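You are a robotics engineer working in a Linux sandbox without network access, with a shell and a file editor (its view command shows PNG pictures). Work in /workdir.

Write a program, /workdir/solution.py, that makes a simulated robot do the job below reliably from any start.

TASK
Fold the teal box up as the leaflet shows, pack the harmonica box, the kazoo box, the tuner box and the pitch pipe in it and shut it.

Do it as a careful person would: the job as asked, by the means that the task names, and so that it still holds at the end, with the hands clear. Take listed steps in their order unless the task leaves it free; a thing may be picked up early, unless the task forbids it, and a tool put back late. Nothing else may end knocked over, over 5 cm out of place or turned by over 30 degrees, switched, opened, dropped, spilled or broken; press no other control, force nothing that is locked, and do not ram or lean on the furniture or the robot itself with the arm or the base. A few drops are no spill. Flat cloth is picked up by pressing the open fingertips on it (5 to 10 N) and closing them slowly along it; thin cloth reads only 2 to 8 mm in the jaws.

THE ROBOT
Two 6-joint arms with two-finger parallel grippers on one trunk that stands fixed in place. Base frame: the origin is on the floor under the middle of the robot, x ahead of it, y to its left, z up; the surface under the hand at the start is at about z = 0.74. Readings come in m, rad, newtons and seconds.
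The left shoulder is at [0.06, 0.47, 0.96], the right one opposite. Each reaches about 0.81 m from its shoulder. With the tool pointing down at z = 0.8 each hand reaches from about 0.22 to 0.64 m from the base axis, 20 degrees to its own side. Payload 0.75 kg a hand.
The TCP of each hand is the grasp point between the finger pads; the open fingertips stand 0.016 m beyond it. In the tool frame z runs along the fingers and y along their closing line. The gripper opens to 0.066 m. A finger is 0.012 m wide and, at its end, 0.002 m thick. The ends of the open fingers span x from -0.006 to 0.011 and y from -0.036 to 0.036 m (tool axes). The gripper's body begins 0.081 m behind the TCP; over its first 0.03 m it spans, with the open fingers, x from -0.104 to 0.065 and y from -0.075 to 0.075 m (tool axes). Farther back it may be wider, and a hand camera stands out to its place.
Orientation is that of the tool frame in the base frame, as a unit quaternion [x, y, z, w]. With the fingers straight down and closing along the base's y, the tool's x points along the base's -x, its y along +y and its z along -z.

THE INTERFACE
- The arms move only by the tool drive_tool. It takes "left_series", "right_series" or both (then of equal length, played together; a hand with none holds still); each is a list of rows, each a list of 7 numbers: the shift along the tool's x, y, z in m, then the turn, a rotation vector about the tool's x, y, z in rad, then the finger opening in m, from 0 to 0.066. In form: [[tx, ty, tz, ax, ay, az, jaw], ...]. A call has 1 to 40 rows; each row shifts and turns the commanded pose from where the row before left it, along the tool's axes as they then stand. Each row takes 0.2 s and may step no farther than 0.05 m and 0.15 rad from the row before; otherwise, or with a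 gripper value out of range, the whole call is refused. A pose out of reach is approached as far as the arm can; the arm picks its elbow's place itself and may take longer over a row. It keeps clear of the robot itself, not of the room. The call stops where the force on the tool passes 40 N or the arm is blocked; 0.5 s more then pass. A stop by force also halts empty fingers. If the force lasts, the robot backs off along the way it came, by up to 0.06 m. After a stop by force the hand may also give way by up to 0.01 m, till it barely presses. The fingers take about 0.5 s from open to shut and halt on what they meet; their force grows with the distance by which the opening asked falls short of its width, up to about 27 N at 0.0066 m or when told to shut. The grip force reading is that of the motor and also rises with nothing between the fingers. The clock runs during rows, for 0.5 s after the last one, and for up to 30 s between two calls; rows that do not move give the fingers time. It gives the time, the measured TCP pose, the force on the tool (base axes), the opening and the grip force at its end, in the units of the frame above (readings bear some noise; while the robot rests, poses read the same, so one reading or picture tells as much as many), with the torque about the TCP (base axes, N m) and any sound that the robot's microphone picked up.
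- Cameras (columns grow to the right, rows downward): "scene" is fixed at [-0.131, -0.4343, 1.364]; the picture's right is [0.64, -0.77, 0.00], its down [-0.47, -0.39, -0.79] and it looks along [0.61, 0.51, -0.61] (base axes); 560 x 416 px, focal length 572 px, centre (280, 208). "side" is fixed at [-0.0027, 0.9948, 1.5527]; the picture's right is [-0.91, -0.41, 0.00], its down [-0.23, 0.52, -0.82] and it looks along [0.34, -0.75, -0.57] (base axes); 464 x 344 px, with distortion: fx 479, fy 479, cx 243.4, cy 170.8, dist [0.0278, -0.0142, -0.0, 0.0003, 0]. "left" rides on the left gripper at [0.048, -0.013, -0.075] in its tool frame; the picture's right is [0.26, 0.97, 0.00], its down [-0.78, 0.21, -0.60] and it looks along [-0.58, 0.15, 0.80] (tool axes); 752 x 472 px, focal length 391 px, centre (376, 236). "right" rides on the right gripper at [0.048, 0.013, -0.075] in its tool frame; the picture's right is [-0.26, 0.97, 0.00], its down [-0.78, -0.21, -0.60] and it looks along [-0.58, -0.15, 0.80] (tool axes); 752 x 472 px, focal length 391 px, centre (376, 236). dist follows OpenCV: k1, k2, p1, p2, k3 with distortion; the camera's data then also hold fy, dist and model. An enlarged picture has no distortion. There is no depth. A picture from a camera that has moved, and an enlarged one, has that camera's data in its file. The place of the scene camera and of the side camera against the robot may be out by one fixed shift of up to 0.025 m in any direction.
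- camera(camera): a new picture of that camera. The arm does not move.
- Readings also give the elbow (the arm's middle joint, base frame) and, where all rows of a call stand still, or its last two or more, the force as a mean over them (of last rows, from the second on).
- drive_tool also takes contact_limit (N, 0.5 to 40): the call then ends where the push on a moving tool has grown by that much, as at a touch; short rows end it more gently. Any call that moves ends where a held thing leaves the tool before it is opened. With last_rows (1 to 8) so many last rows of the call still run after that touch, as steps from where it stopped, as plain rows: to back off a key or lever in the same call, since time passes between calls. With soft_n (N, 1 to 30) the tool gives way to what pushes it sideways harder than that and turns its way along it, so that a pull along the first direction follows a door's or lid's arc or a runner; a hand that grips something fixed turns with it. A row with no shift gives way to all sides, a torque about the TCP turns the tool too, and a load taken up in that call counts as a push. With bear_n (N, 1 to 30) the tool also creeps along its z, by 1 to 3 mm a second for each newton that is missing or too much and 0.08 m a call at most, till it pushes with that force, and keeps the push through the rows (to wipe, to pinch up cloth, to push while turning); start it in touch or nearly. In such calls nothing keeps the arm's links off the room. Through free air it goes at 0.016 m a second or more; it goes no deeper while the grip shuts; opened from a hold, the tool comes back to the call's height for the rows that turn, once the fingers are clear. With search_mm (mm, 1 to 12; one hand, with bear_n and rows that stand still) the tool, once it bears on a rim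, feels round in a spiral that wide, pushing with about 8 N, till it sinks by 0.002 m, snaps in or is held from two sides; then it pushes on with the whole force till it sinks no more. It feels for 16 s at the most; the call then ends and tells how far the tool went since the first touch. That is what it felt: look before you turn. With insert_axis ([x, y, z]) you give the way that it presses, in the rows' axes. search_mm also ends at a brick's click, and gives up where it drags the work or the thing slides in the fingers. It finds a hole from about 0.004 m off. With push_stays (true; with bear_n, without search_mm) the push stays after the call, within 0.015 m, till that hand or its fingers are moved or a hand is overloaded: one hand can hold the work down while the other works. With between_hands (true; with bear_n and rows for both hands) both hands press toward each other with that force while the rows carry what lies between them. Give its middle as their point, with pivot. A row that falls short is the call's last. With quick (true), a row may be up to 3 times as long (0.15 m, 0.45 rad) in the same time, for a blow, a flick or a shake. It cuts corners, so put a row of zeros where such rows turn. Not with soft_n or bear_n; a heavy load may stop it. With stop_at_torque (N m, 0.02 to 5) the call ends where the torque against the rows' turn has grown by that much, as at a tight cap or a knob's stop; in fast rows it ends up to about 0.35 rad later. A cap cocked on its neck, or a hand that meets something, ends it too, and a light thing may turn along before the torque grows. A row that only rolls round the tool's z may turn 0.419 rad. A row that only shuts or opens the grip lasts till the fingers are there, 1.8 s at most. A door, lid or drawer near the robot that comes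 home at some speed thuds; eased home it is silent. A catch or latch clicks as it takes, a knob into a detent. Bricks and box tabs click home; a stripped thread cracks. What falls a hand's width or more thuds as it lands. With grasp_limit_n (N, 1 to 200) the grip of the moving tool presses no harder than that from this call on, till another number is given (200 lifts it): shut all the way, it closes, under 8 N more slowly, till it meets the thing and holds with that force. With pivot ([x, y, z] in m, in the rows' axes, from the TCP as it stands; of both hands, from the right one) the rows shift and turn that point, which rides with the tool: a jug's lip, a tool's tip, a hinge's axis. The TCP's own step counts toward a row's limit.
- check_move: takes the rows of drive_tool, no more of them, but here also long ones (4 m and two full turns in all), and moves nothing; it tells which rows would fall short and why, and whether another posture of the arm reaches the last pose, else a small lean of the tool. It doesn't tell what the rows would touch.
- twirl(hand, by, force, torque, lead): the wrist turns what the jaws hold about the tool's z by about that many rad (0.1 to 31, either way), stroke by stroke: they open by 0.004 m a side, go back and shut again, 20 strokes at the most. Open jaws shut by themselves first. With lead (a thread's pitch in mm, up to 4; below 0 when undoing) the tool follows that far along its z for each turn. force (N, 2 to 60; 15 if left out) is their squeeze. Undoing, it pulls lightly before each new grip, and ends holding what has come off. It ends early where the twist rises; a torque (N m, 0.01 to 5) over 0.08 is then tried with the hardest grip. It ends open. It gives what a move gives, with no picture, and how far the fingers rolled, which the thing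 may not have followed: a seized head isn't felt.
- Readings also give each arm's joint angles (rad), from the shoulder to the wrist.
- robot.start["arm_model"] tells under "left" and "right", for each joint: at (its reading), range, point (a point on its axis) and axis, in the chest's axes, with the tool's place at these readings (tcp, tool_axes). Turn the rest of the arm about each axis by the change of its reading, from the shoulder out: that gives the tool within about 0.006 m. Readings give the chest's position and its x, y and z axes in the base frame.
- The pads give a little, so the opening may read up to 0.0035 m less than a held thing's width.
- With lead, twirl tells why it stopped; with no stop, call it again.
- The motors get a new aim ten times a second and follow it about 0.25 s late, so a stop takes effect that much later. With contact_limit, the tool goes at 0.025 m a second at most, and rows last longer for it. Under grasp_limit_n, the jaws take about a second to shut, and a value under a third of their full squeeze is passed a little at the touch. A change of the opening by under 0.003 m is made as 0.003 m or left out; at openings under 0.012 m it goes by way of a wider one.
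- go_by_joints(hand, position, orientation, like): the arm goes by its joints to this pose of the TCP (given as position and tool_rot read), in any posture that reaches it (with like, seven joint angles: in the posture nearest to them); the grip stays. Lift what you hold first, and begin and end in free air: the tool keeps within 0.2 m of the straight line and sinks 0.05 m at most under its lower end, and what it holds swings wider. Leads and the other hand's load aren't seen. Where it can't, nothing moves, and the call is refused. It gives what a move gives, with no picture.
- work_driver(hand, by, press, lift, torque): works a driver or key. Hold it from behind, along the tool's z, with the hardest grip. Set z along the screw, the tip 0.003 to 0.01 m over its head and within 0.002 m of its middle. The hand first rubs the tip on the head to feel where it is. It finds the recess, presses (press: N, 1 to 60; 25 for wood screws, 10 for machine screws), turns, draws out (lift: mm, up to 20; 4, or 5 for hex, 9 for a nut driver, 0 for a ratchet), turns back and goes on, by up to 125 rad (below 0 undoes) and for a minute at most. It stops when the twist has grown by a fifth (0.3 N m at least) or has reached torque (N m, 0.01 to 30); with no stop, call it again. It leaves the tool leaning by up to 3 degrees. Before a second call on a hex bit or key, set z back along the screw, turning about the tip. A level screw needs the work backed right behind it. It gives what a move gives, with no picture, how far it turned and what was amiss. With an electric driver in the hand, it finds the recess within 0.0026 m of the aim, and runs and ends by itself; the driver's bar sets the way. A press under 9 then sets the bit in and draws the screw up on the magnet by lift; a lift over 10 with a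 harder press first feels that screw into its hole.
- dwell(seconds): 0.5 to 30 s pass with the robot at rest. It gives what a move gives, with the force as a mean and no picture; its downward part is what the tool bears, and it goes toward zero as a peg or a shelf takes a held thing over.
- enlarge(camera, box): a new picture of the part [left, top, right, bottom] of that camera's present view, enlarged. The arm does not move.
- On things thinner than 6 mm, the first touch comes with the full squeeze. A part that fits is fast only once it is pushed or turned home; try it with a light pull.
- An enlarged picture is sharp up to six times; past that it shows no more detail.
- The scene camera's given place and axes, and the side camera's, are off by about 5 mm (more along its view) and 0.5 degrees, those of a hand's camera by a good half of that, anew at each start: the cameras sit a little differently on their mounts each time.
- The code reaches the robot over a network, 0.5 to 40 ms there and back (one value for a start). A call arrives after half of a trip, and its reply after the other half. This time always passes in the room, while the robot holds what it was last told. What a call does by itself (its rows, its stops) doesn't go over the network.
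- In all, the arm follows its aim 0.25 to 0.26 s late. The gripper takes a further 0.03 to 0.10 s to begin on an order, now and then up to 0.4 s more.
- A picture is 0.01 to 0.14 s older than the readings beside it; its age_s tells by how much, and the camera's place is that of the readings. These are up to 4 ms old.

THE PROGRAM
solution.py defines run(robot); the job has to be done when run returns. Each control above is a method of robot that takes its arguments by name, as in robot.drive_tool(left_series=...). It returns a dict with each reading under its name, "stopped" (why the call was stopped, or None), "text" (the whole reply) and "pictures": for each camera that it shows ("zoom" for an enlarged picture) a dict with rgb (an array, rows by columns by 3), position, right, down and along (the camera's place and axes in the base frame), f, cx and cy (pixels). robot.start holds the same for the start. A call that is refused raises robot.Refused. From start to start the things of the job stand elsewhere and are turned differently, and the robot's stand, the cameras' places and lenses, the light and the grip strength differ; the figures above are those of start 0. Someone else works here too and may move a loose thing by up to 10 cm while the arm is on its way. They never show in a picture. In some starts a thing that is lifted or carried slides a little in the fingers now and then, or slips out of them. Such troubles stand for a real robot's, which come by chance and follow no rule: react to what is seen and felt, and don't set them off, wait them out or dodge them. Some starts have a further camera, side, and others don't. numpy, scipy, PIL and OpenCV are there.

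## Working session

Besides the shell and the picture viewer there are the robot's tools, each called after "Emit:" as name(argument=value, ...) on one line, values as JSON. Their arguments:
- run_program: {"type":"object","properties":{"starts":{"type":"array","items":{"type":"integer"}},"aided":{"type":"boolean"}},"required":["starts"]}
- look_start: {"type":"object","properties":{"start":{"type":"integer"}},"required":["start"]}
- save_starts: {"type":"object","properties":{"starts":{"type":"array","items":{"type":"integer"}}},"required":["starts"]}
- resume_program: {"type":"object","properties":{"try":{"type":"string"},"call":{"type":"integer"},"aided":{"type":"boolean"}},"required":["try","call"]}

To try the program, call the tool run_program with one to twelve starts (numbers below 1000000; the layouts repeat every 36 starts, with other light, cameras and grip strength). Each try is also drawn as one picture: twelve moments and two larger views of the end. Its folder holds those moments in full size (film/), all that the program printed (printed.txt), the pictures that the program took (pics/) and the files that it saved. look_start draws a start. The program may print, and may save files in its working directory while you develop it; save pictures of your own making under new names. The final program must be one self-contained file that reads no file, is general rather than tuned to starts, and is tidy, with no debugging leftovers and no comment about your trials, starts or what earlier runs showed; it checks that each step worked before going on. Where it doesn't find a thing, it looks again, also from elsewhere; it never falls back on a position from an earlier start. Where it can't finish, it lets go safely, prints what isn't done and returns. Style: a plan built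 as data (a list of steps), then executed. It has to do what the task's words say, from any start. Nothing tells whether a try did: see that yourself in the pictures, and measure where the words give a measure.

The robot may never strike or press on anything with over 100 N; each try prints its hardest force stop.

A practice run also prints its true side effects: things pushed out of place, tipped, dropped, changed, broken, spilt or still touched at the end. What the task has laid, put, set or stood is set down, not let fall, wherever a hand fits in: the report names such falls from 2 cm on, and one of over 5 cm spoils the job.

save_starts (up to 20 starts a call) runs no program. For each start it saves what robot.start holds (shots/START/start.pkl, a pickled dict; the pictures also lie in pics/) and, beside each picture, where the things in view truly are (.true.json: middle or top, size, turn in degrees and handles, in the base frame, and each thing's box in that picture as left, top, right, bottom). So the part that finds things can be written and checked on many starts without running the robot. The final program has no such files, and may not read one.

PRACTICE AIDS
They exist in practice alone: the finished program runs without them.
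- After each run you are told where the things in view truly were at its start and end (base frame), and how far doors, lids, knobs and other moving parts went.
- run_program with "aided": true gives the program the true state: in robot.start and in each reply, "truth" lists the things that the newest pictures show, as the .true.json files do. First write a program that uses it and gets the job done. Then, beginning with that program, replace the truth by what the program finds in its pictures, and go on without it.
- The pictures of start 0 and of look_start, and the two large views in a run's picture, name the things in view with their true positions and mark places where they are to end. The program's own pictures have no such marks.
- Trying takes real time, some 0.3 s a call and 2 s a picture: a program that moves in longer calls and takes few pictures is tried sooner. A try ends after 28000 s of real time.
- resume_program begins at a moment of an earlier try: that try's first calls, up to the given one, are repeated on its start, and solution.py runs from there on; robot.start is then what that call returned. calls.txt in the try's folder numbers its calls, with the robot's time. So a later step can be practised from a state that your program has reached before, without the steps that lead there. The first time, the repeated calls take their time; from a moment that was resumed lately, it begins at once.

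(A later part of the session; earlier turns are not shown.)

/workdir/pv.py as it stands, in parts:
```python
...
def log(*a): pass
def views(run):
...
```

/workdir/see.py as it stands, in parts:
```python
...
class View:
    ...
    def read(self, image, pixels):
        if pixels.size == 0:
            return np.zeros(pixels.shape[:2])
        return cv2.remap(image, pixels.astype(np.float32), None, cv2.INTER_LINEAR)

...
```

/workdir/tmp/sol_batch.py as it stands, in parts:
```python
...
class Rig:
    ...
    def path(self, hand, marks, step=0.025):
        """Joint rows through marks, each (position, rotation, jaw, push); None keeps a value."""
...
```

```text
truly, at the start (base frame, m): teal box middle [0.358, 0.197, 0.741], turned 19.0 degrees; harmonica box middle [0.4, -0.103, 0.759], turned -79.0 degrees; teal box inside top [0.357, 0.199, 0.743], turned 19.0 degrees; kazoo box middle [0.471, -0.086, 0.759], turned -76.0 degrees; tuner box middle [0.327, -0.119, 0.759], turned -82.0 degrees; pitch pipe middle [0.546, -0.069, 0.757], turned -77.0 degrees; teal box left side middle [0.244, 0.157, 0.741], turned to 0.0 degrees (shut 90.0, open 0.0); teal box front wall middle [0.391, 0.102, 0.741], turned to -0.0 degrees (shut 90.0, open 0.0); teal box left front ear middle [0.278, 0.061, 0.741], turned to -0.0 degrees (shut 90.0, open 0.0); teal box back wall middle [0.324, 0.292, 0.741], turned to -0.0 degrees (shut 90.0, open 0.0); teal box left back ear middle [0.211, 0.252, 0.741], turned to 0.0 degrees (shut 90.0, open 0.0); teal box wall top middle [0.4, 0.076, 0.741], turned to -0.0 degrees (shut 90.0, open 0.0); teal box inner wall middle [0.409, 0.051, 0.741], turned to -0.0 degrees (shut 90.0, open 0.0); teal box right side middle [0.471, 0.237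, 0.741], turned to 0.0 degrees (shut 90.0, open 0.0); goods board middle [0.439, -0.094, 0.744], turned -77.0 degrees; teal box right front ear middle [0.505, 0.141, 0.741], turned to -0.0 degrees (shut 90.0, open 0.0)
truly, at the end (base frame, m): teal box middle [0.359, 0.083, 0.741], turned -20.0 degrees; harmonica box middle [0.41, 0.069, 0.754], turned -109.0 degrees; kazoo box middle [0.368, 0.083, 0.754], turned -109.0 degrees; tuner box middle [0.327, 0.127, 0.754], turned -110.0 degrees; pitch pipe middle [0.307, 0.071, 0.752], turned -46.0 degrees; goods board middle [0.439, -0.094, 0.744], turned -77.0 degrees; recorder foot joint middle [0.33, 0.63, 0.762], turned -90.0 degrees; teal box wall top middle [0.335, 0.014, 0.789], turned to 92.2 degrees (shut 90.0, open 0.0); teal box right front ear middle [0.398, -0.008, 0.766], turned to 89.6 degrees (shut 90.0, open 0.0); teal box front wall middle [0.333, 0.011, 0.766], turned to 89.4 degrees (shut 90.0, open 0.0); teal box inner wall middle [0.336, 0.018, 0.766], turned to 86.9 degrees (shut 90.0, open 0.0); teal box lid flap middle [0.337, 0.021, 0.763], turned to 87.4 degrees (shut 90.0, open 0.0); teal box back wall middle [0.385, 0.156, 0.766], turned to 90.0 degrees (shut 90.0, open 0.0); teal box left front ear middle [0.271, 0.037, 0.766], turned to 89.6 degrees (shut 90.0, open 0.0); recorder middle joint middle [0.267, 0.705, 0.76], turned -90.0 degrees; teal box left lid wing middle [0.274, 0.117, 0.768], turned to 90.8 degrees (shut 90.0, open 0.0)
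truly, parts that move: teal box left side turns from 90 (shut) to 0 (open) degrees: 0 at the start, 0 to 146 on the way, 89.5 at the end; teal box front wall turns from 90 (shut) to 0 (open) degrees: -0 at the start, -3.9 to 93.1 on the way, 89.4 at the end; teal box left front ear turns from 90 (shut) to 0 (open) degrees: -0 at the start, -18.3 to 146.1 on the way, 89.6 at the end; teal box back wall turns from 90 (shut) to 0 (open) degrees: -0 at the start, -1 to 90.5 on the way, 90 at the end; teal box left back ear turns from 90 (shut) to 0 (open) degrees: 0 at the start, -18.4 to 170.4 on the way, 89.6 at the end; teal box wall top turns from 90 (shut) to 0 (open) degrees: -0 at the start, -0 to 97 on the way, 92.2 at the end; teal box inner wall turns from 90 (shut) to 0 (open) degrees: -0 at the start, -1.4 to 111.4 on the way, 86.9 at the end; teal box right side turns from 90 (shut) to 0 (open) degrees: 0 at the start, 0 to 147.7 on the way, 89.4 at the end

start 54: the program ran to its end; ended at 1389 s after 1449 calls; force stops 0; side effects: none; picture: runs/058_start54/film.png
truly, at the start (base frame, m): teal box middle [0.377, 0.196, 0.741], turned 31.0 degrees; harmonica box middle [0.384, -0.098, 0.759], turned -89.0 degrees; teal box inside top [0.376, 0.197, 0.743], turned 31.0 degrees; kazoo box middle [0.457, -0.095, 0.759], turned -86.0 degrees; tuner box middle [0.309, -0.102, 0.759], turned -92.0 degrees; pitch pipe middle [0.534, -0.091, 0.757], turned -87.0 degrees; goods board middle [0.424, -0.096, 0.744], turned -87.0 degrees; teal box left front ear middle [0.327, 0.046, 0.741], turned to -0.0 degrees (shut 90.0, open 0.0); teal box left side middle [0.274, 0.133, 0.741], turned to 0.0 degrees (shut 90.0, open 0.0);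 teal box left back ear middle [0.222, 0.219, 0.741], turned to 0.0 degrees (shut 90.0, open 0.0); teal box front wall middle [0.43, 0.109, 0.741], turned to -0.0 degrees (shut 90.0, open 0.0); teal box back wall middle [0.325, 0.282, 0.741], turned to -0.0 degrees (shut 90.0, open 0.0); teal box inner wall middle [0.458, 0.063, 0.741], turned to -0.0 degrees (shut 90.0, open 0.0); teal box wall top middle [0.444, 0.086, 0.741], turned to -0.0 degrees (shut 90.0, open 0.0); teal box right side middle [0.481, 0.258, 0.741], turned to 0.0 degrees (shut 90.0, open 0.0); teal box left lid wing middle [0.18, 0.309, 0.741], turned to 0.0 degrees (shut 90.0, open 0.0)
truly, at the end (base frame, m): teal box middle [0.353, 0.083, 0.741], turned -22.0 degrees; harmonica box middle [0.402, 0.068, 0.754], turned -110.0 degrees; teal box inside top [0.354, 0.084, 0.743], turned -22.0 degrees; kazoo box middle [0.358, 0.084, 0.754], turned -111.0 degrees; tuner box middle [0.321, 0.129, 0.754], turned -113.0 degrees; pitch pipe middle [0.297, 0.075, 0.752], turned -57.0 degrees; goods board middle [0.424, -0.096, 0.744], turned -87.0 degrees; teal box wall top middle [0.326, 0.015, 0.789], turned to 93.2 degrees (shut 90.0, open 0.0); teal box right front ear middle [0.389, -0.01, 0.766], turned to 89.6 degrees (shut 90.0, open 0.0); teal box left back ear middle [0.316, 0.177, 0.766], turned to 89.4 degrees (shut 90.0, open 0.0); teal box front wall middle [0.325, 0.011, 0.766], turned to 89.4 degrees (shut 90.0, open 0.0); teal box inner wall middle [0.327, 0.018, 0.766], turned to 86.0 degrees (shut 90.0, open 0.0); teal box lid flap middle [0.329, 0.022, 0.765], turned to 85.3 degrees (shut 90.0, open 0.0); teal box back wall middle [0.382, 0.155, 0.766], turned to 87.5 degrees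 (shut 90.0, open 0.0); teal box left front ear middle [0.263, 0.039, 0.766], turned to 89.6 degrees (shut 90.0, open 0.0); teal box left lid wing middle [0.269, 0.121, 0.769], turned to 90.0 degrees (shut 90.0, open 0.0)
truly, parts that move: teal box left front ear turns from 90 (shut) to 0 (open) degrees: -0 at the start, -17.4 to 147.7 on the way, 89.6 at the end; teal box left side turns from 90 (shut) to 0 (open) degrees: 0 at the start, 0 to 145.6 on the way, 89.6 at the end; teal box left back ear turns from 90 (shut) to 0 (open) degrees: 0 at the start, -17.5 to 170.1 on the way, 89.4 at the end; teal box front wall turns from 90 (shut) to 0 (open) degrees: -0 at the start, -4.3 to 92.6 on the way, 89.4 at the end; teal box back wall turns from 90 (shut) to 0 (open) degrees: -0 at the start, -1.2 to 90.5 on the way, 87.5 at the end; teal box inner wall turns from 90 (shut) to 0 (open) degrees: -0 at the start, -1.4 to 110.4 on the way, 86 at the end; teal box wall top turns from 90 (shut) to 0 (open) degrees: -0 at the start, -0.1 to 97.3 on the way, 93.2 at the end; teal box right side turns from 90 (shut) to 0 (open) degrees: 0 at the start, 0 to 148.2 on the way, 89.6 at the end

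start 55: the program ran to its end; ended at 1352 s after 1406 calls; force stops 2, the hardest at 41 N; side effects: none; picture: runs/058_start55/film.png
truly, at the start (base frame, m): teal box middle [0.418, 0.204, 0.741], turned 2.0 degrees; harmonica box middle [0.392, -0.097, 0.759], turned -98.0 degrees; teal box inside top [0.418, 0.205, 0.743], turned 2.0 degrees; kazoo box middle [0.464, -0.105, 0.759], turned -95.0 degrees; tuner box middle [0.317, -0.089, 0.759], turned -101.0 degrees; pitch pipe middle [0.541, -0.114, 0.757], turned -96.0 degrees; teal box left front ear middle [0.301, 0.098, 0.741], turned to -0.0 degrees (shut 90.0, open 0.0); teal box left side middle [0.298, 0.2, 0.741], turned to 0.0 degrees (shut 90.0, open 0.0); goods board middle [0.432, -0.102, 0.744], turned -96.0 degrees; teal box front wall middle [0.421, 0.103, 0.741], turned to -0.0 degrees (shut 90.0, open 0.0); teal box wall top middle [0.422, 0.076, 0.741], turned to -0.0 degrees (shut 90.0, open 0.0); teal box inner wall middle [0.423, 0.049, 0.741], turned to 0.0 degrees (shut 90.0, open 0.0); teal box left back ear middle [0.295, 0.3, 0.741], turned to 0.0 degrees (shut 90.0, open 0.0); teal box back wall middle [0.415, 0.304, 0.741], turned to -0.0 degrees (shut 90.0, open 0.0); teal box right front ear middle [0.542, 0.105, 0.741], turned to -0.0 degrees (shut 90.0, open 0.0); teal box right side middle [0.539, 0.207, 0.741], turned to 0.0 degrees (shut 90.0, open 0.0)
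truly, at the end (base frame, m): teal box middle [0.358, 0.084, 0.741], turned -20.0 degrees; harmonica box middle [0.408, 0.07, 0.754], turned -110.0 degrees; kazoo box middle [0.365, 0.083, 0.754], turned -109.0 degrees; tuner box middle [0.327, 0.129, 0.754], turned -108.0 degrees; pitch pipe middle [0.307, 0.079, 0.762], turned -59.0 degrees; goods board middle [0.432, -0.102, 0.744], turned -96.0 degrees; teal box left back ear middle [0.317, 0.177, 0.766], turned to 89.4 degrees (shut 90.0, open 0.0); teal box wall top middle [0.333, 0.015, 0.789], turned to 92.9 degrees (shut 90.0, open 0.0); teal box right front ear middle [0.396, -0.008, 0.766], turned to 89.6 degrees (shut 90.0, open 0.0); teal box front wall middle [0.331, 0.012, 0.766], turned to 89.4 degrees (shut 90.0, open 0.0); teal box inner wall middle [0.334, 0.018, 0.766], turned to 86.3 degrees (shut 90.0, open 0.0); teal box lid flap middle [0.335, 0.023, 0.768], turned to 86.2 degrees (shut 90.0, open 0.0); recorder foot joint middle [0.329, 0.68, 0.762], turned -90.0 degrees; teal box back wall middle [0.384, 0.157, 0.766], turned to 87.4 degrees (shut 90.0, open 0.0); teal box left lid wing middle [0.273, 0.119, 0.77], turned to 92.3 degrees (shut 90.0, open 0.0); teal box left side middle [0.267, 0.117, 0.766], turned to 89.6 degrees (shut 90.0, open 0.0)
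truly, parts that move: teal box left front ear turns from 90 (shut) to 0 (open) degrees: -0 at the start, -21.5 to 147.3 on the way, 89.6 at the end; teal box left side turns from 90 (shut) to 0 (open) degrees: 0 at the start, 0 to 147.1 on the way, 89.6 at the end; teal box front wall turns from 90 (shut) to 0 (open) degrees: -0 at the start, -2.9 to 92.8 on the way, 89.4 at the end; teal box wall top turns from 90 (shut) to 0 (open) degrees: -0 at the start, -0.2 to 96.8 on the way, 92.9 at the end; teal box inner wall turns from 90 (shut) to 0 (open) degrees: 0 at the start, -1.3 to 110.6 on the way, 86.3 at the end; teal box left back ear turns from 90 (shut) to 0 (open) degrees: 0 at the start, -21.6 to 169.1 on the way, 89.4 at the end; teal box back wall turns from 90 (shut) to 0 (open) degrees: -0 at the start, -0.9 to 90.5 on the way, 87.4 at the end; teal box right front ear turns from 90 (shut) to 0 (open) degrees: -0 at the start, -16.6 to 146.2 on the way, 89.6 at the end
```

```bash
cd /workdir; for d in runs/058_*; do echo $d $(grep "== END" $d/log.txt | cut -c1-140); grep "TROUBLE\|FAILED\|astray" $d/log.txt | cut -c1-220; done; echo; sed -n '/== 19/,$p' runs/058_start50/log.txt | cut -c1-170 | head -70
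```

```text
runs/058_start10 1334 == END box 344,84,-21 LS=90 RS=90 FW=89 BW=89 LF=90 RF=90 LB=90 RB=90 WT=92 IW=87 LID=93 FL=87 LW=92 RW=94
runs/058_start18 1402 == END box 360,94,-20 LS=90 RS=90 FW=89 BW=90 LF=90 RF=90 LB=90 RB=90 WT=91 IW=88 LID=93 FL=87 LW=90 RW=93
runs/058_start38 1349 == END box 354,88,-21 LS=90 RS=90 FW=89 BW=89 LF=90 RF=90 LB=90 RB=90 WT=93 IW=87 LID=93 FL=87 LW=89 RW=94
runs/058_start43 1353 == END box 357,85,-18 LS=90 RS=90 FW=89 BW=89 LF=90 RF=90 LB=90 RB=90 WT=93 IW=86 LID=93 FL=87 LW=92 RW=95
runs/058_start46 1419 == END box 347,81,-20 LS=90 RS=90 FW=89 BW=89 LF=90 RF=90 LB=90 RB=90 WT=93 IW=86 LID=93 FL=87 LW=91 RW=95
runs/058_start47 1397 == END box 359,85,-20 LS=90 RS=89 FW=89 BW=90 LF=90 RF=90 LB=90 RB=90 WT=92 IW=88 LID=93 FL=87 LW=90 RW=95
runs/058_start49 1392 == END box 351,103,-20 LS=90 RS=90 FW=89 BW=90 LF=90 RF=90 LB=90 RB=90 WT=92 IW=87 LID=93 FL=87 LW=92 RW=94
    astray right [ 2.551  2.937 17.248]
runs/058_start50 1512 == END box 364,85,-21 LS=90 RS=91 FW=89 BW=33 LF=90 RF=90 LB=89 RB=88 WT=92 IW=87 FL=48 LW=89 RW=94
1425 TROUBLE pack:1794 Failed('the tuner box is out of reach')
1458 TROUBLE pack:1787 | find_good:1699 | gaze:833 Unreachable('no place to look from')
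1485 TROUBLE pack:1787 | find_good:1699 | gaze:833 Unreachable('no place to look from')
1504 TROUBLE pack:1787 | find_good:1699 | gaze:833 Unreachable('no place to look from')
FAILED run:1991 | carry_out:1885 Failed(Unreachable('no place to look from'))
runs/058_start52 1348 == END box 359,83,-20 LS=90 RS=89 FW=89 BW=90 LF=90 RF=90 LB=90 RB=90 WT=92 IW=87 LID=93 FL=87 LW=91 RW=94
runs/058_start53 1434 == END box 357,130,-20 LS=90 RS=89 FW=89 BW=89 LF=90 RF=90 LB=90 RB=90 WT=92 IW=88 LID=94 FL=86 LW=89 RW=95
runs/058_start54 1389 == END box 353,83,-22 LS=90 RS=90 FW=89 BW=88 LF=90 RF=90 LB=89 RB=89 WT=93 IW=86 LID=94 FL=85 LW=90 RW=94
runs/058_start55 1352 == END box 358,84,-20 LS=90 RS=90 FW=89 BW=87 LF=90 RF=90 LB=89 RB=89 WT=93 IW=86 LID=94 FL=86 LW=92 RW=93

1325 == 19 pack the tuner box box 364,85,-21 LS=90 RS=91 FW=89 BW=33 LF=90 RF=90 LB=89 RB=88 WT=92 IW=87 FL=48 LW=89 RW=94 
    place [0.36 0.09] -20 cost 0 slack [55, 53, 59, 108]
1328 look89 l 199/278 |  sd0.7 err -4,1,0 
   spot91 tuner box cell 4 merit 0.61 err [172. 148.] -11 z 0.759 tilt 0
   spot91 tuner box cell 4 merit 0.80 err [12.  4.] 7 z 0.759 tilt 0
   spot91 tuner box cell 4 merit 0.52 err [168. 140.] 79 z 0.759 tilt 0
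   spot92 tuner box cell 4 merit 0.62 err [160. 152.] 1 z 0.759 tilt 0
   spot92 tuner box cell 1 merit 0.68 err [172. 156.] 7 z 0.759 tilt 0
1350   gripped tilt 30 gap 0.0 grip 19
   spot93 tuner box cell 4 merit 0.82 err [156. 148.] 79 z 0.759 tilt 0
   spot93 tuner box cell 1 merit 0.84 err [168. 160.] 79 z 0.759 tilt 0
   spot94 tuner box cell 4 merit 0.79 err [176. 164.] -11 z 0.759 tilt 0
   spot94 tuner box cell 1 merit 0.88 err [183. 176.] -11 z 0.759 tilt 0
   spot95 tuner box cell 4 merit 0.68 err [207. 296.] 79 z 0.759 tilt 0
   spot95 tuner box cell 1 merit 0.84 err [209. 306.] 88 z 0.759 tilt 0
   spot100 tuner box cell 4 merit 0.56 err [207. 299.] -11 z 0.759 tilt 0
   spot100 tuner box cell 4 merit 0.77 err [207. 303.] -11 z 0.759 tilt 0
   spot100 tuner box cell 4 merit 0.83 err [215. 319.] -47 z 0.759 tilt 0
   spot100 tuner box cell 4 merit 0.45 err [291. 183.] 79 z 0.759 tilt 0
   spot100 tuner box cell 4 merit 0.68 err [199. 291.] -11 z 0.759 tilt 0
   spot100 tuner box cell 4 merit 0.72 err [211. 303.] -47 z 0.759 tilt 0
   spot101 tuner box cell 4 merit 0.73 err [227. 387.] -11 z 0.759 tilt 0
   spot101 tuner box cell 1 merit 0.88 err [230. 391.] -2 z 0.759 tilt 0
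   spot102 tuner box cell 4 merit 0.88 err [214. 327.] 76 z 0.759 tilt 0
   spot102 tuner box cell 1 merit 0.91 err [212. 316.] 80 z 0.759 tilt 0
   spot103 tuner box cell 4 merit 0.68 err [228. 300.] 38 z 0.759 tilt 0
   spot103 tuner box cell 1 merit 0.77 err [230. 299.] 40 z 0.759 tilt 0
   spot108 tuner box cell 4 merit 0.51 err [155. 139.] 79 z 0.759 tilt 0
   spot108 tuner box cell 4 merit 0.71 err [7. 7.] 1 z 0.759 tilt 0
   spot108 tuner box cell 4 merit 0.80 err [7. 7.] 1 z 0.759 tilt 0
   spot108 tuner box cell 4 merit 0.80 err [215. 367.] 61 z 0.759 tilt 0
   spot108 tuner box cell 4 merit 0.82 err [-37. 391.] -11 z 0.759 tilt 0
   spot108 tuner box cell 4 merit 0.76 err [-41. 431.] -11 z 0.759 tilt 0
   spot109 tuner box cell 4 merit 0.64 err [171. 163.] -35 z 0.759 tilt 0
   spot109 tuner box cell 1 merit 0.69 err [174. 173.] -32 z 0.759 tilt 0
   spot110 tuner box cell 4 merit 0.64 err [198. 293.] -20 z 0.759 tilt 0
   spot110 tuner box cell 1 merit 0.82 err [205. 305.] -11 z 0.759 tilt 0
   spot111 tuner box cell 4 merit 0.77 err [209. 333.] -11 z 0.759 tilt 0
   spot111 tuner box cell 1 merit 0.91 err [210. 323.] -2 z 0.759 tilt 0
1425 TROUBLE pack:1794 Failed('the tuner box is out of reach')
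1444 look112 l 185/212 |  sd0.8 err -3,1,0 
    place [0.36 0.09] -20 cost 0 slack [55, 53, 59, 108]
1453 look113 l 187/269 |  sd0.7 err -3,1,0 
   spot114 tuner box cell 4 merit 0.81 err [230. 395.] 76 z 0.759 tilt 0
   spot114 tuner box cell 1 merit 0.95 err [234. 405.] 84 z 0.759 tilt 0
1458 TROUBLE pack:1787 | find_good:1699 | gaze:833 Unreachable('no place to look from')
1476 look115 l 180/210 |  sd0.8 err -2,0,1 
    place [0.36 0.09] -20 cost 0 slack [55, 53, 59, 108]
1485 look116 l 187/269 |  sd0.7 err -3,0,1 
1485 TROUBLE pack:1787 | find_good:1699 | gaze:833 Unreachable('no place to look from')
1496 look117 l 184/211 |  sd0.8 err -2,2,0 
    place [0.36 0.09] -20 cost 0 slack [55, 53, 59, 108]
1504 look118 l 185/269 |  sd0.7 err -2,1,0 
1504 TROUBLE pack:1787 | find_good:1699 | gaze:833 Unreachable('no place to look from')
FAILED run:1991 | carry_out:1885 Failed(Unreachable('no place to look from'))
1512 == END box 364,85,-21 LS=90 RS=91 FW=89 BW=33 LF=90 RF=90 LB=89 RB=88 WT=92 IW=87 FL=48 LW=89 RW=94 
left [-26.9  -0.2  -8.5  42.4  53.8 -29.9  -1.8   0.4   0.5   4.2  -3.9   0.5]
right [ 24.2   0.6   9.  -40.3 -23.6  10.6  -4.6  -1.8   4.    1.1   1.    0.3]
```

```bash
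cd /workdir && sed -n '/== 19/,$p' runs/058_start55/log.txt | cut -c1-170 | head -70
```

```text
1195 == 19 pack the tuner box box 358,86,-20 LS=90 RS=90 FW=89 BW=32 LF=90 RF=90 LB=87 RB=90 WT=93 IW=86 FL=55 LW=92 RW=93 
    place [0.36 0.09] -20 cost 0 slack [55, 53, 59, 108]
1197 look85 l 269/281 |  sd0.7 err 3,2,0 
   spot87 tuner box cell 4 merit 0.64 err [11. -0.] -13 z 0.759 tilt 0
   spot87 tuner box cell 4 merit 0.83 err [15. -0.] -7 z 0.759 tilt 0
   spot87 tuner box cell 4 merit 0.51 err [ 3. -0.] -1 z 0.759 tilt 0
   spot88 tuner box cell 4 merit 1.17 err [ 7. -0.] -1 z 0.759 tilt 0
   spot88 tuner box cell 1 merit 0.95 err [4. 2.] -1 z 0.759 tilt 0
1217   gripped tilt 17 gap 42.3 grip 33
1224 look89 l 244/270 |  sd0.9 err 2,2,0 
   spot90 tuner box cell 4 merit 1.18 err [5. 3.] -2 z 0.754 tilt 0
   spot90 tuner box cell 1 merit 0.97 err [3. 4.] 0 z 0.754 tilt 0
1233 == 20 pack the pitch pipe box 359,88,-20 LS=90 RS=90 FW=89 BW=32 LF=90 RF=90 LB=87 RB=90 WT=93 IW=86 FL=55 LW=92 RW=93 
    place [0.36 0.09] -20 cost 0 slack [55, 53, 59, 108]
1236 look91 l 257/289 |  sd0.7 err 2,1,0 
   spot93 pitch pipe cell 4 merit 0.69 err [-1.  1.] 6 z 0.757 tilt 0
   spot93 pitch pipe cell 4 merit 0.54 err [-301.  -95.] 6 z 0.757 tilt 0
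   spot93 pitch pipe cell 4 merit 1.12 err [-1.  1.] 6 z 0.757 tilt 0
   spot94 pitch pipe cell 4 merit 1.05 err [-1.  5.] -47 z 0.757 tilt 0
   spot94 pitch pipe cell 1 merit 0.86 err [0. 3.] -47 z 0.757 tilt 0
1256   gripped tilt 9 gap 45.6 grip 33
1261 look95 l 267/297 |  sd0.9 err 1,2,-0 
   spot96 pitch pipe cell 4 merit 1.38 err [3. 4.] -55 z 0.763 tilt 32
   spot96 pitch pipe cell 1 merit 0.99 err [3. 2.] -55 z 0.763 tilt 32
1272 == 21 see that all is packed box 359,88,-20 LS=90 RS=90 FW=89 BW=32 LF=90 RF=90 LB=87 RB=90 WT=93 IW=86 FL=55 LW=92 RW=93 
    place [0.36 0.09] -20 cost 0 slack [55, 53, 59, 108]
1274 look97 r 115/132 |  sd1.4 err 2,2,-0 
   spot98 harmonica box cell 3 merit 0.64 err [10.  8.] 0 z 0.754 tilt 0
   spot98 kazoo box cell 3 merit 0.79 err [9. 8.] -1 z 0.754 tilt 0
   spot98 tuner box cell 3 merit 0.95 err [4. 5.] -1 z 0.754 tilt 0
   spot98 pitch pipe cell 3 merit 1.21 err [6. 3.] -51 z 0.763 tilt 32
1280 == 22 shut the lid box 359,88,-20 LS=90 RS=90 FW=89 BW=32 LF=90 RF=90 LB=87 RB=90 WT=93 IW=86 FL=55 LW=92 RW=93 
    place [0.36 0.09] -20 cost 0 slack [55, 53, 59, 108]
1283 look99 r 149/185 | BW=31~0.5 LID=1~0.7 sd1.3 err 2,2,-0 
1294   bears tilt2 right z 52.2 push 17 F [-0.  5. 17.]
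1304   over tilt2 LID=53 
1311   both BW=90 LID=61 FL=67 
1316   behind BW=86 
1318   tuck FL=116 left 84.0 miss [-0.9 -2.8  0.2]
1321   tuck BW=90 LB=90 LID=76 left 81.4 miss [ 0.6 -4.2 -3. ]
1324   opened box 358,84,-20 BW=88 LID=81 FL=94 
1326   pressed LID=93 FL=87 tip [-20.2 -45.4  45.4]
    tell [np.int64(159), np.int64(-69), np.int64(-52), np.int64(11), np.int64(157)]
1348 look101 r 127/138 | LID=92~1.0 sd1.3 err 3,3,0 
1352 == END box 358,84,-20 LS=90 RS=90 FW=89 BW=87 LF=90 RF=90 LB=89 RB=89 WT=93 IW=86 LID=94 FL=86 LW=92 RW=93 
left [ 11.9   2.6   0.1 -43.6 -11.6 -16.2  -1.8  -1.7   2.   -1.    2.1   0.6]
right [  9.3   5.8  -4.2  -9.4 -34.5  34.4   0.8   3.    0.2   1.2  -0.2   0. ]
```

```bash
cd /workdir && ls runs/058_start55/pics | sed -n '88,100p' | tr '\n' ' '; ls runs/058_start50/pics | sed -n '88,100p' | tr '\n' ' '; cat see.py | sed -n 60,200p
```

```text
1270_left.png 1288_right.json 1288_right.png 1292_left.json 1292_left.png 1296_right.json 1296_right.png 1300_right.json 1300_right.png 1304_right.json 1304_right.png 1324_left.json 1324_left.png 135_left.png 1361_left.json 1361_left.png 1379_right.json 1379_right.png 1383_left.json 1383_left.png 1387_right.json 1387_right.png 1391_right.json 1391_right.png 1396_right.json 1396_right.png         self.edge = np.repeat([i for i, s in spots], 2)
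        self.points = np.array([np.r_[corners[i] + sides[i] * s / lengths[i], z] for i, s in spots for z in (0, 0.003)])

    def holds(self, points):
        return (points @ self.normals.T < self.levels).all(1)


PIECES = [Piece(name, outline) for name, panel in PANELS.items() for outline in panel[3]]
for _piece in PIECES:
    _piece.cut[:-2] = ~np.any([other.holds(_piece.beyond) for other in PIECES], 0)


def unfold(place, angles):
    """Pose of every panel, and the twists of the creases, for a place (x, y, yaw) and crease angles."""
    poses, twists = {'floor': (turn(place[2] * UP), np.r_[place[:2], TABLE])}, []
    for name, angle in zip(CREASES, angles):
        parent, point, axis, _ = PANELS[name]
        (R, t), point, axis = poses[parent], np.r_[point, 1.5] / 1000, np.r_[axis, 0.0]
        r = turn(axis * angle)
        poses[name] = R @ r, t + R @ (point - r @ point)
        twists.append(twist(R @ axis, R @ point + t))
    return poses, np.array(twists)


def twist(axis, point):
    return np.r_[np.cross(point, axis), axis]


def hangs_on(name):
    return [] if name == 'floor' else [CREASES.index(name)] + hangs_on(PANELS[name][0])


def first_hit(eye, rays, poses):
    """For each ray the piece that it meets first (-1 for none), and whether it ends on anything but teal."""
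    near, which, bare = np.full(len(rays), np.inf), np.full(len(rays), -1), np.ones(len(rays), bool)
    for k, piece in enumerate(PIECES):
        R, t = poses[piece.panel]
        rate = rays @ R @ piece.normals.T + 1e-12
        s = (piece.levels - piece.normals @ (R.T @ (eye - t))) / rate
        entry = np.where(rate < 0, s, -np.inf)
        hit = (entry.max(1) < np.where(rate > 0, s, np.inf).min(1)) & (entry.max(1) > 0) & (entry.max(1) < near)
        near[hit], which[hit], bare[hit] = entry[hit].max(1), k, piece.cut[entry[hit].argmax(1)]
    return which, bare


FINGER = np.array([(x, y, z) for xs, ys, z in (((-4, 8), (-0.5, 3), 17.5), ((-25, 24), (4, 30), -50)) for x in xs for y in ys]) / 1000

GRIPPER = [np.array([(x, y, z) for xs, width, z in part for x in xs for y in (-width, width)]) / 1000
           for part in ((((-5, 9), 10, 17), ((-27, 30), 42, -70)), (((-25, 70), 75, -68), ((-40, 70), 75, -110)))]


class View:
    """A picture with even colours, and the place from which it was taken."""

    def __init__(self, picture, gain):
        self.rgb = cv2.GaussianBlur(picture['rgb'].astype(np.float32) * gain, (0, 0), 0.7)
        self.f, self.centre = picture['f'], np.array([picture['cx'], picture['cy']]) - 0.5
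        self.eye = np.array(picture['position'], float)
        self.R = Rot.from_matrix(np.column_stack([picture['right'], picture['down'], picture['along']])).as_matrix()
        self.open = np.ones(self.rgb.shape[:2], np.float32)
        self.coloured_ground = 0 * self.open
        red, green, blue = cv2.split(self.rgb)
        self.teal = np.minimum(green, 1.15 * blue) - red - 2 * np.maximum(blue - 1.15 * green, 0)
        self.teal_share = self.teal / (green + 14)

    def ride(self, p, R, gap):
        """Note how the camera sits on the tool, and blank out the fingers."""
        self.mount = R.T @ (self.eye - p), R.T @ self.R
        for sign in (1, -1):
            self.paint(self.open, ((FINGER + [0, gap / 2, 0]) * [1, sign, 1]) @ R.T + p, 0, 25)

    def hide(self, p, R):
        """Blank out the other hand."""
        for solid in (part @ R.T + p for part in GRIPPER):
            if self.pixels(solid)[1].min() > 0.02:
                self.paint(self.open, solid, 0, 5)

    def paint(self, image, solid, value, rim=1):
        outline = cv2.convexHull(self.pixels(solid)[0].astype(np.int32))
        cv2.fillConvexPoly(image, outline, value)
        cv2.polylines(image, [outline], True, 0, rim)

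    def pixels(self, points):
        local = (points - self.eye) @ self.R
        depth = np.maximum(local[..., 2], 0.004)
        return local[..., :2] / depth[..., None] * self.f + self.centre, depth

    def rays(self, pixels):
        return np.c_[(pixels - self.centre) / self.f, np.ones(len(pixels))] @ self.R.T

    def read(self, image, pixels):
        if pixels.size == 0:
            return np.zeros(pixels.shape[:2])
        return cv2.remap(image, pixels.astype(np.float32), None, cv2.INTER_LINEAR)

    def colours(self):
        """Hue in degrees, how surely there is a colour at all, and brightness against that of the table."""
        hue, saturation, value = cv2.split(cv2.cvtColor(self.rgb, cv2.COLOR_RGB2HSV))
        light = np.percentile(value[(saturation < 0.25) & (self.open > 0)], 75)
        return hue, np.clip((saturation * value - 9) / 14, 0, 1), value / light

    def outline(self, poses):
        """Points of the box where teal should give way to something else in this picture, with normals that way."""
        rows = []
        for k, piece in enumerate(PIECES):
            R, t = poses[piece.panel]
            rows.append(np.c_[piece.points @ R.T + t, np.cross(UP, piece.normals[piece.edge]) @ R.T, 20 * k + piece.edge])
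        rows = np.vstack(rows)
        at, depth = self.pixels(rows[:, :3])
        normal = (self.pixels(rows[:, :3] + 1e-4 * rows[:, 3:6])[0] - at) @ [[0, 1], [-1, 0]]
        normal /= np.linalg.norm(normal, axis=1)[:, None] + 1e-12
        across = at + np.array([-2.7, -0.7, 0.7, 2.7])[:, None, None] * normal
        keep = (depth > 0.05) & (self.read(self.open, across).min(0) > 0.99)
        rows, at, depth, normal = (a[keep] for a in (rows, at, depth, normal))
        hit, bare = (a.reshape(4, -1) for a in first_hit(self.eye, self.rays(across[:, keep].reshape(-1, 2)), poses))
        line = rows[:, 6].astype(int)
        keep = (bare[0] == bare[1]) & (bare[1] != bare[2]) & (bare[2] == bare[3]) & (hit[1:3] == line // 20).any(0)
        normal[bare[0]] *= -1
        return tuple(a[keep] for a in (rows[:, :3], line, at, depth, normal))

    def crossings(self, at, normal, reach):
        """Up to four places along each normal, nearest first, where teal ends."""
        steps = np.arange(-reach - 4, reach + 4.5, 0.5)
        line = at[:, None] + steps[:, None] * normal[:, None]
        amount, share, seen = (self.read(image, line) for image in (self.teal, self.teal_share, self.open))
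        teal = share > 0.22
        i, k = np.nonzero(teal[:, 3:-12] & teal[:, 7:-8] & ~teal[:, 8:-7] & (seen[:, :-15] > 0.99) & (seen[:, 15:] > 0.99))
        near = amount[i[:, None], k[:, None] + np.arange(2, 13)]
        high, low = near[:, :4].max(1, initial=0), np.maximum(near[:, 6:].min(1, initial=255), -10)
        near = np.minimum.accumulate(np.where(np.arange(11) < near[:, :4].argmax(1)[:, None], high[:, None], near), 1)
        level = (high + low)[:, None] / 2
        where = steps[k + 2] + 0.5 * np.clip((near[:, :-1] - level) / (near[:, :-1] - near[:, 1:] + 1e-6), 0, 1).sum(1)
        found = np.full((len(at), 4), 1e3)
        count = np.zeros(len(at), int)
        for j in np.argsort(np.abs(where)):
            if count[i[j]] < 4 and high[j] - low[j] > 12:
                found[i[j], count[i[j]]] = where[j]
                count[i[j]] += 1
        return found
```

```bash
cd /workdir && sed -n 200,262p see.py; cat pv.py; cat mont.py
```

```text
def match(views, solids, score, middle, radius, yaws, cell):
    """Where near a middle, and how turned, convex solids best cover the pixels of a score; gives shift, turn and merit."""
    size = max(np.linalg.norm((solid - middle)[:, :2], axis=1).max() for solid in solids) + 0.02
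    size += max((solid[:, 2] - middle[2]).max() for solid in solids)
    half, n = int(size / cell), int(radius / cell)
    grid = np.arange(-half - n, half + n + 1) * cell
    plane = middle + np.stack(np.broadcast_arrays(grid[None], grid[:, None], 0), -1)
    total, area = np.zeros((len(yaws), 2 * n + 1, 2 * n + 1)), 0
    for view in views:
        flat = view.read(score(view) * view.open, view.pixels(plane)[0])
        for k, yaw in enumerate(yaws):
            shape = np.zeros((2 * half + 1,) * 2, np.uint8)
            for solid in solids:
                rays = (solid - middle) @ Rz(yaw).T + middle - view.eye
                spots = view.eye + rays * ((middle[2] - view.eye[2]) / np.minimum(rays[:, 2], -0.01))[:, None]
                cv2.fillConvexPoly(shape, cv2.convexHull(np.int32(16 * (half + (spots - middle)[:, :2] / cell))), 1, shift=4)
            rim = cv2.dilate(shape, np.ones((7, 7))) - shape
            total[k] += cv2.matchTemplate(flat, np.float32(shape) - 0.5 * np.float32(rim), cv2.TM_CCORR)
        area += shape.sum()
    k, row, column = np.unravel_index(total.argmax(), total.shape)
    return cell * np.array([column - n, row - n, 0]), yaws[k], total.max() / area


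def teal_score(view):
    return np.clip((view.teal_share - 0.15) * 10, -0.3, 1)


def hue_score(middle, width):
    def score(view):
        hue, sure, _ = view.colours()
        no_glare = np.clip(10 * (0.82 - view.rgb.min(2) / (view.rgb.max(2) + 1)), 0, 1)
        return np.float32(sure * np.where(np.abs((hue - middle + 180) % 360 - 180) < width, 1, -no_glare))
    return score


def metal_score(view):
    """Black, or without colour over a coloured ground, since the pitch pipe may glare."""
    _, sure, light = view.colours()
    return np.float32((1 - sure) * np.clip(3.2 - 4 * light, view.coloured_ground, 1) - sure)


def board_score(view):
    hue, sure, light = view.colours()
    wood = np.where((hue > 27) & (hue < 44), 1, np.where(view.teal_share > 0.1, -1, 0.6))
    return np.float32(np.clip(5 * light - 2, 0, 1) * (sure * wood + sure - 1))


class Belief:
    """What is known of both arms' errors, of the box's place and of its creases, with the uncertainty of it all."""
    ARM = {'left': slice(0, 12), 'right': slice(12, 24)}
    PLACE, ANGLES, SLACK = np.arange(24, 27), np.arange(27, 41), np.arange(41, 47)
    PLAY = np.repeat([0.0005, 0.0015], 3)

    def __init__(self):
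        self.x = np.zeros(47)
        arm = [0.012] * 3 + [0.04] * 3 + [0.003] * 3 + [0.005] * 3
        self.P = np.diag(np.r_[arm, arm, 0.03, 0.03, 0.1, [0.002] * 14, self.PLAY] ** 2)

    def loosen(self, index, spread):
        self.P[index, index] += np.square(spread)

    @staticmethod
"""helpers: views of a recorded run.  from pv import *; V=views('048_start9'); V(77) is the 77th view"""
import pickle,glob,re,os
exec(open('/workdir/core.py').read()+open('/workdir/see.py').read()+open('/workdir/job.py').read())
def log(*a): pass
def views(run):
    st=pickle.load(open(f'/workdir/runs/{run}/rec.pkl','rb'))
    fs=[f for f in sorted(glob.glob(f'/workdir/runs/{run}/pics/*.png'),key=lambda f:int(os.path.basename(f).split('_')[0])) if not os.path.basename(f).startswith('000')]
    arms={h:Arm(h,st['start']) for h in HANDS}
    def V(n):
        r=st['rec'][n-1]; c=r['camera']; rep=r['reply']
        pic=dict(r['picture'],rgb=cv2.imread(fs[n-1])[:,:,::-1]); v=View(pic,st['gain'][c]); v.file=fs[n-1]; v.r=r
        b=Belief(); b.x,b.P=r['x'].copy(),r['P'].astype(float); v.belief=b
        if c in HANDS:
            v.ride(np.array(rep[c+'_position']),Rot.from_quat(rep[c+'_tool_rot']).as_matrix(),rep[c+'_finger_gap']); v.joints=np.array(rep[c+'_joint angles'])[JOINTS]
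            b.place_camera(v,arms[c],b.x); v.arm=arms[c]
        return v
    V.st=st
    return V
import sys
from PIL import Image, ImageDraw
def mont(files,out,cols=3,scale=1.0,label=True):
    ims=[Image.open(f).convert('RGB') for f in files]
    if scale!=1: ims=[i.resize((int(i.size[0]*scale),int(i.size[1]*scale)),Image.LANCZOS) for i in ims]
    W=max(i.size[0] for i in ims);H=max(i.size[1] for i in ims)
    M=Image.new('RGB',(W*cols,H*((len(ims)+cols-1)//cols)))
    for k,i in enumerate(ims):
        if label: ImageDraw.Draw(i).text((3,3),'/'.join(files[k].split('/')[-3:]),fill=(255,255,0))
        M.paste(i,((k%cols)*W,(k//cols)*H))
    M.save(out)
if __name__=='__main__':
    mont(sys.argv[4:],sys.argv[1],int(sys.argv[2]),float(sys.argv[3]))
```

```bash
cd /workdir && python3 - <<'E'
import glob,os
for r,a,b in (('058_start50',89,96),('058_start55',90,98)):
    fs=sorted([f for f in glob.glob('runs/%s/pics/*.png'%r) if not os.path.basename(f).startswith('000')],key=lambda f:int(os.path.basename(f).split('_')[0]))
    print(r,len(fs),[os.path.basename(f) for f in fs[a-1:b]])
    open('tmp/%s.lst'%r,'w').write(' '.join(fs[a-1:b]))
E
python3 mont.py tmp/m1.png 3 0.6 $(cat tmp/058_start50.lst); python3 mont.py tmp/m2.png 3 0.6 $(cat tmp/058_start55.lst)
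```

```text
058_start50 118 ['1440_left.png', '1444_right.png', '1448_right.png', '1452_right.png', '1474_right.png', '1478_right.png', '1482_right.png', '1487_right.png']
058_start55 101 ['1339_right.png', '1343_left.png', '1347_right.png', '1351_right.png', '1355_right.png', '1377_left.png', '1395_right.png', '1399_right.png', '1401_right.png']
```

View /workdir/tmp/m1.png

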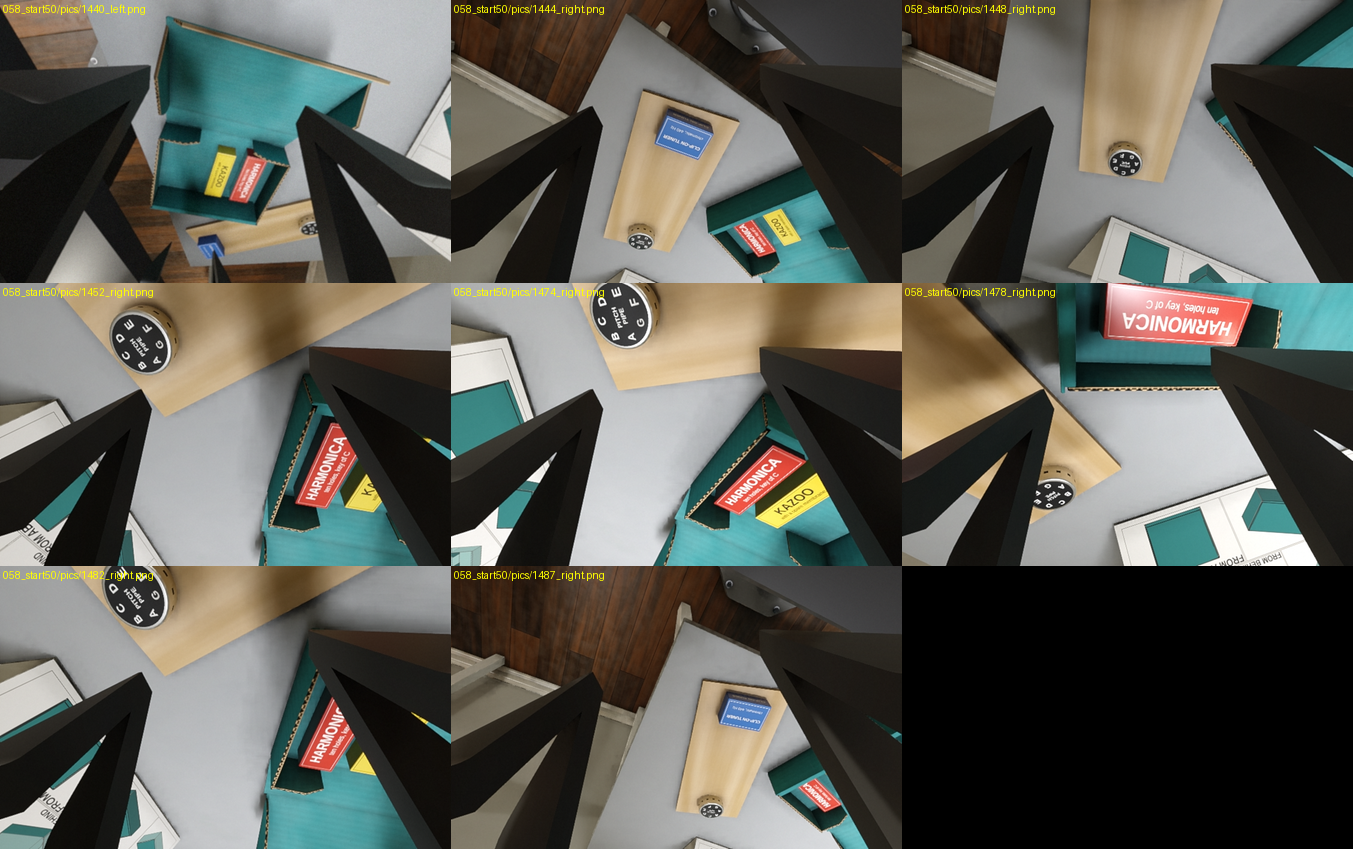

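View /workdir/tmp/m2.png

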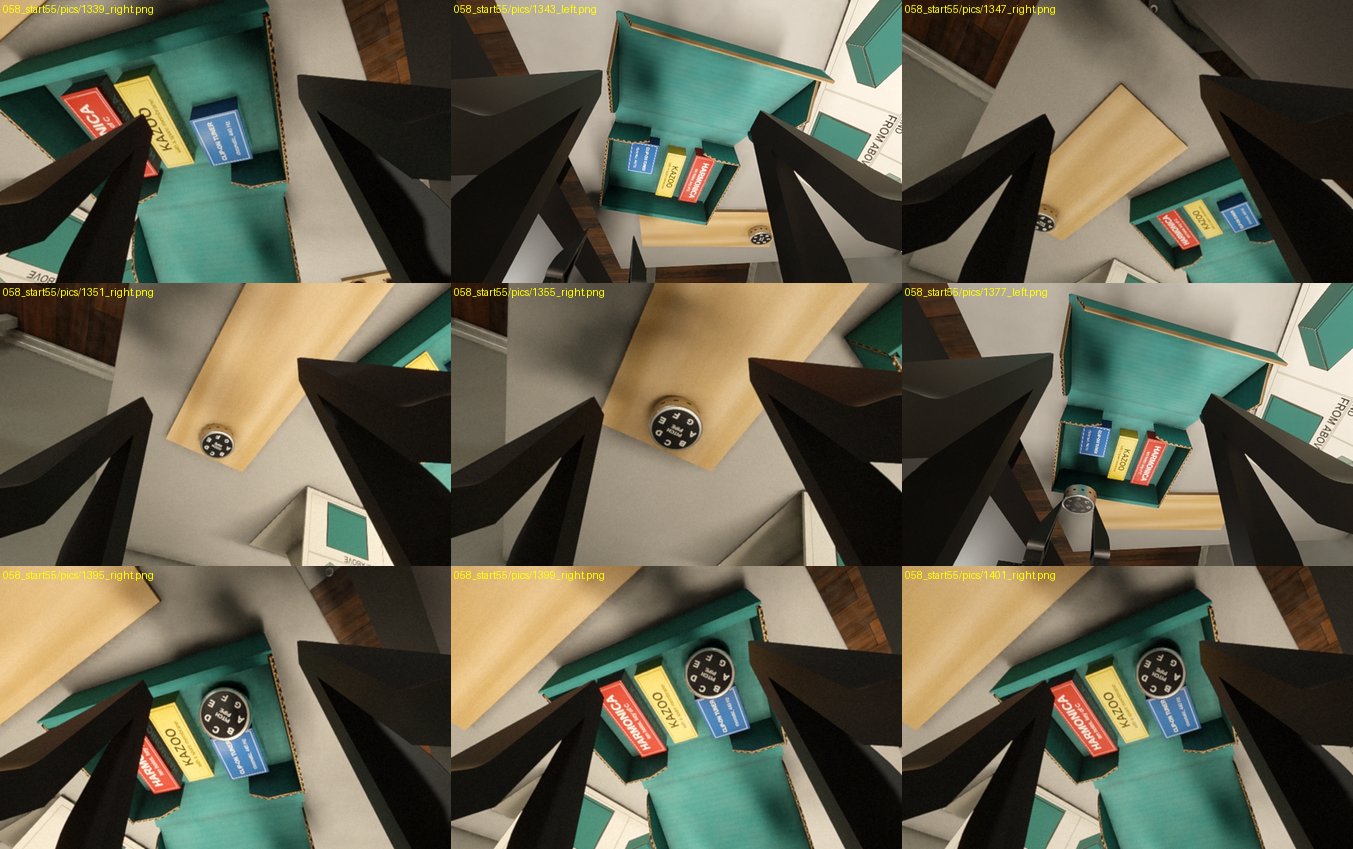

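```bash
cd /workdir && grep -n "def even_gain" -A14 see.py; cat > t9.py <<'E'
from pv import *
import sys
for run in sorted(glob.glob('runs/05[148]_*')):
    run=run[5:]
    L=open(f'runs/{run}/log.txt').read()
    ns=sorted({int(n) for n in re.findall(r'spot(\d+) ',L)})
    if not ns: continue
    V=views(run); out=[]
    for n in ns[:3]:
        v=V(n); h,s,val=cv2.split(cv2.cvtColor(v.rgb,cv2.COLOR_RGB2HSV))
        m=(s<0.25)&(v.open>0)&(val>60)
        out.append('h%3.0f s%.2f/%.2f c%2.0f/%2.0f'%(np.median(h[m]),np.median(s[m]),np.percentile(s[m],95),np.median((s*val)[m]),np.percentile((s*val)[m],95)))
    print(run,np.round(V.st['gain']['right'],2),*out,sep=' | ')
E
python3 t9.py
```

```text
357:def even_gain(rgb):
358-    """Gains that make the grey table top grey."""
359-    pixels = rgb.reshape(-1, 3)[::7].astype(np.float32)
360-    pixels = pixels[(pixels.min(1) > 0.72 * pixels.max(1)) & (pixels.max(1) > 70) & (pixels.max(1) < 245)]
361-    grey = np.median(pixels / pixels.mean(1)[:, None], 0)
362-    return np.float32(1 / grey)
051_start11 | [0.94 0.98 1.09] | h 42 s0.03/0.18 c 4/15 | h 47 s0.02/0.13 c 2/13 | h204 s0.02/0.15 c 3/19
051_start15 | [0.97 0.98 1.07] | h215 s0.03/0.14 c 5/20 | h228 s0.02/0.08 c 4/ 9 | h228 s0.03/0.08 c 5/13
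051_start19 | [0.94 0.99 1.08] | h 79 s0.03/0.21 c 4/36 | h218 s0.02/0.11 c 3/ 9 | h224 s0.03/0.19 c 4/29
051_start36 | [0.98 0.97 1.05] | h221 s0.07/0.23 c 9/35 | h222 s0.06/0.15 c 8/22 | h224 s0.07/0.09 c12/14
051_start39 | [0.93 0.99 1.09] | h201 s0.02/0.16 c 4/25 | h215 s0.02/0.09 c 3/ 8 | h219 s0.03/0.05 c 5/ 9
051_start41 | [0.98 0.98 1.04] | h209 s0.04/0.13 c 5/14 | h207 s0.02/0.10 c 3/17 | h214 s0.03/0.14 c 5/18
051_start42 | [0.97 0.98 1.06] | h208 s0.04/0.16 c 5/24 | h219 s0.02/0.09 c 3/ 9 | h220 s0.03/0.18 c 6/27
051_start44 | [0.95 0.98 1.08] | h230 s0.02/0.09 c 4/ 8 | h230 s0.02/0.09 c 2/12 | h228 s0.02/0.16 c 3/19
051_start45 | [0.91 1.   1.12] | h218 s0.07/0.19 c11/33 | h220 s0.07/0.12 c10/25 | h219 s0.08/0.10 c16/20
051_start53 | [0.91 0.98 1.13] | h219 s0.05/0.12 c 6/13 | h221 s0.05/0.09 c 6/12 | h222 s0.06/0.16 c10/23
051_start7 | [0.93 0.99 1.1 ] | h222 s0.06/0.22 c 7/37 | h224 s0.05/0.08 c 7/14 | h224 s0.07/0.09 c11/16
054_start14 | [0.97 0.98 1.05] | h214 s0.05/0.16 c 6/19 | h214 s0.03/0.12 c 4/21 | h218 s0.04/0.14 c 6/19
054_start16 | [1.   0.98 1.01] | h206 s0.03/0.12 c 3/13 | h213 s0.02/0.09 c 3/13 | h218 s0.03/0.17 c 5/23
054_start2 | [0.96 0.99 1.06] | h212 s0.03/0.15 c 5/24 | h215 s0.03/0.08 c 4/14 | h219 s0.04/0.05 c 7/10
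054_start37 | [0.96 0.99 1.06] | h221 s0.06/0.23 c 8/39 | h222 s0.06/0.10 c 8/15 | h222 s0.07/0.08 c12/15
054_start48 | [0.97 0.98 1.04] | h204 s0.03/0.18 c 4/14 | h208 s0.03/0.21 c 4/34 | h222 s0.03/0.21 c 5/35
054_start51 | [0.94 0.98 1.09] | h218 s0.05/0.15 c 8/19 | h220 s0.04/0.07 c 6/12 | h222 s0.05/0.07 c 9/14
054_start77 | [0.96 0.98 1.06] | h159 s0.03/0.12 c 4/14 | h 73 s0.02/0.12 c 2/17 | h211 s0.03/0.11 c 4/13
058_start10 | [0.95 0.98 1.08] | h230 s0.02/0.10 c 3/13 | h234 s0.03/0.08 c 4/ 7 | h238 s0.03/0.11 c 5/23
058_start18 | [0.95 0.98 1.08] | h211 s0.05/0.17 c 7/20 | h218 s0.03/0.12 c 4/15 | h220 s0.04/0.16 c 7/20
058_start38 | [0.96 0.98 1.07] | h168 s0.03/0.15 c 4/17 | h218 s0.03/0.08 c 4/10 | h221 s0.03/0.04 c 6/ 8
058_start43 | [0.98 0.98 1.04] | h195 s0.03/0.14 c 4/14 | h213 s0.03/0.07 c 4/ 8 | h212 s0.03/0.06 c 3/ 8
058_start46 | [0.95 0.98 1.08] | h 64 s0.02/0.15 c 3/23 | h236 s0.02/0.09 c 3/ 8 | h244 s0.02/0.08 c 4/16
058_start47 | [0.98 0.98 1.03] | h125 s0.03/0.12 c 4/10 | h196 s0.02/0.08 c 2/12 | h209 s0.02/0.15 c 3/19
058_start49 | [0.95 0.99 1.06] | h112 s0.02/0.15 c 5/22 | h205 s0.02/0.12 c 4/11 | h220 s0.03/0.20 c 5/33
058_start50 | [0.97 0.99 1.05] | h222 s0.10/0.22 c15/41 | h222 s0.08/0.23 c11/37 | h222 s0.10/0.24 c18/43
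058_start52 | [0.95 0.98 1.08] | h174 s0.03/0.20 c 6/40 | h201 s0.02/0.22 c 2/42 | h199 s0.04/0.24 c 9/55
058_start53 | [0.91 0.98 1.13] | h220 s0.05/0.12 c 6/14 | h222 s0.05/0.09 c 5/13 | h222 s0.05/0.08 c 5/13
058_start54 | [0.94 0.99 1.08] | h215 s0.04/0.14 c 5/15 | h226 s0.02/0.09 c 2/10 | h224 s0.04/0.17 c 7/24
058_start55 | [0.92 0.98 1.13] | h 53 s0.04/0.14 c 4/18 | h253 s0.02/0.10 c 3/ 8 | h245 s0.03/0.19 c 5/26
```

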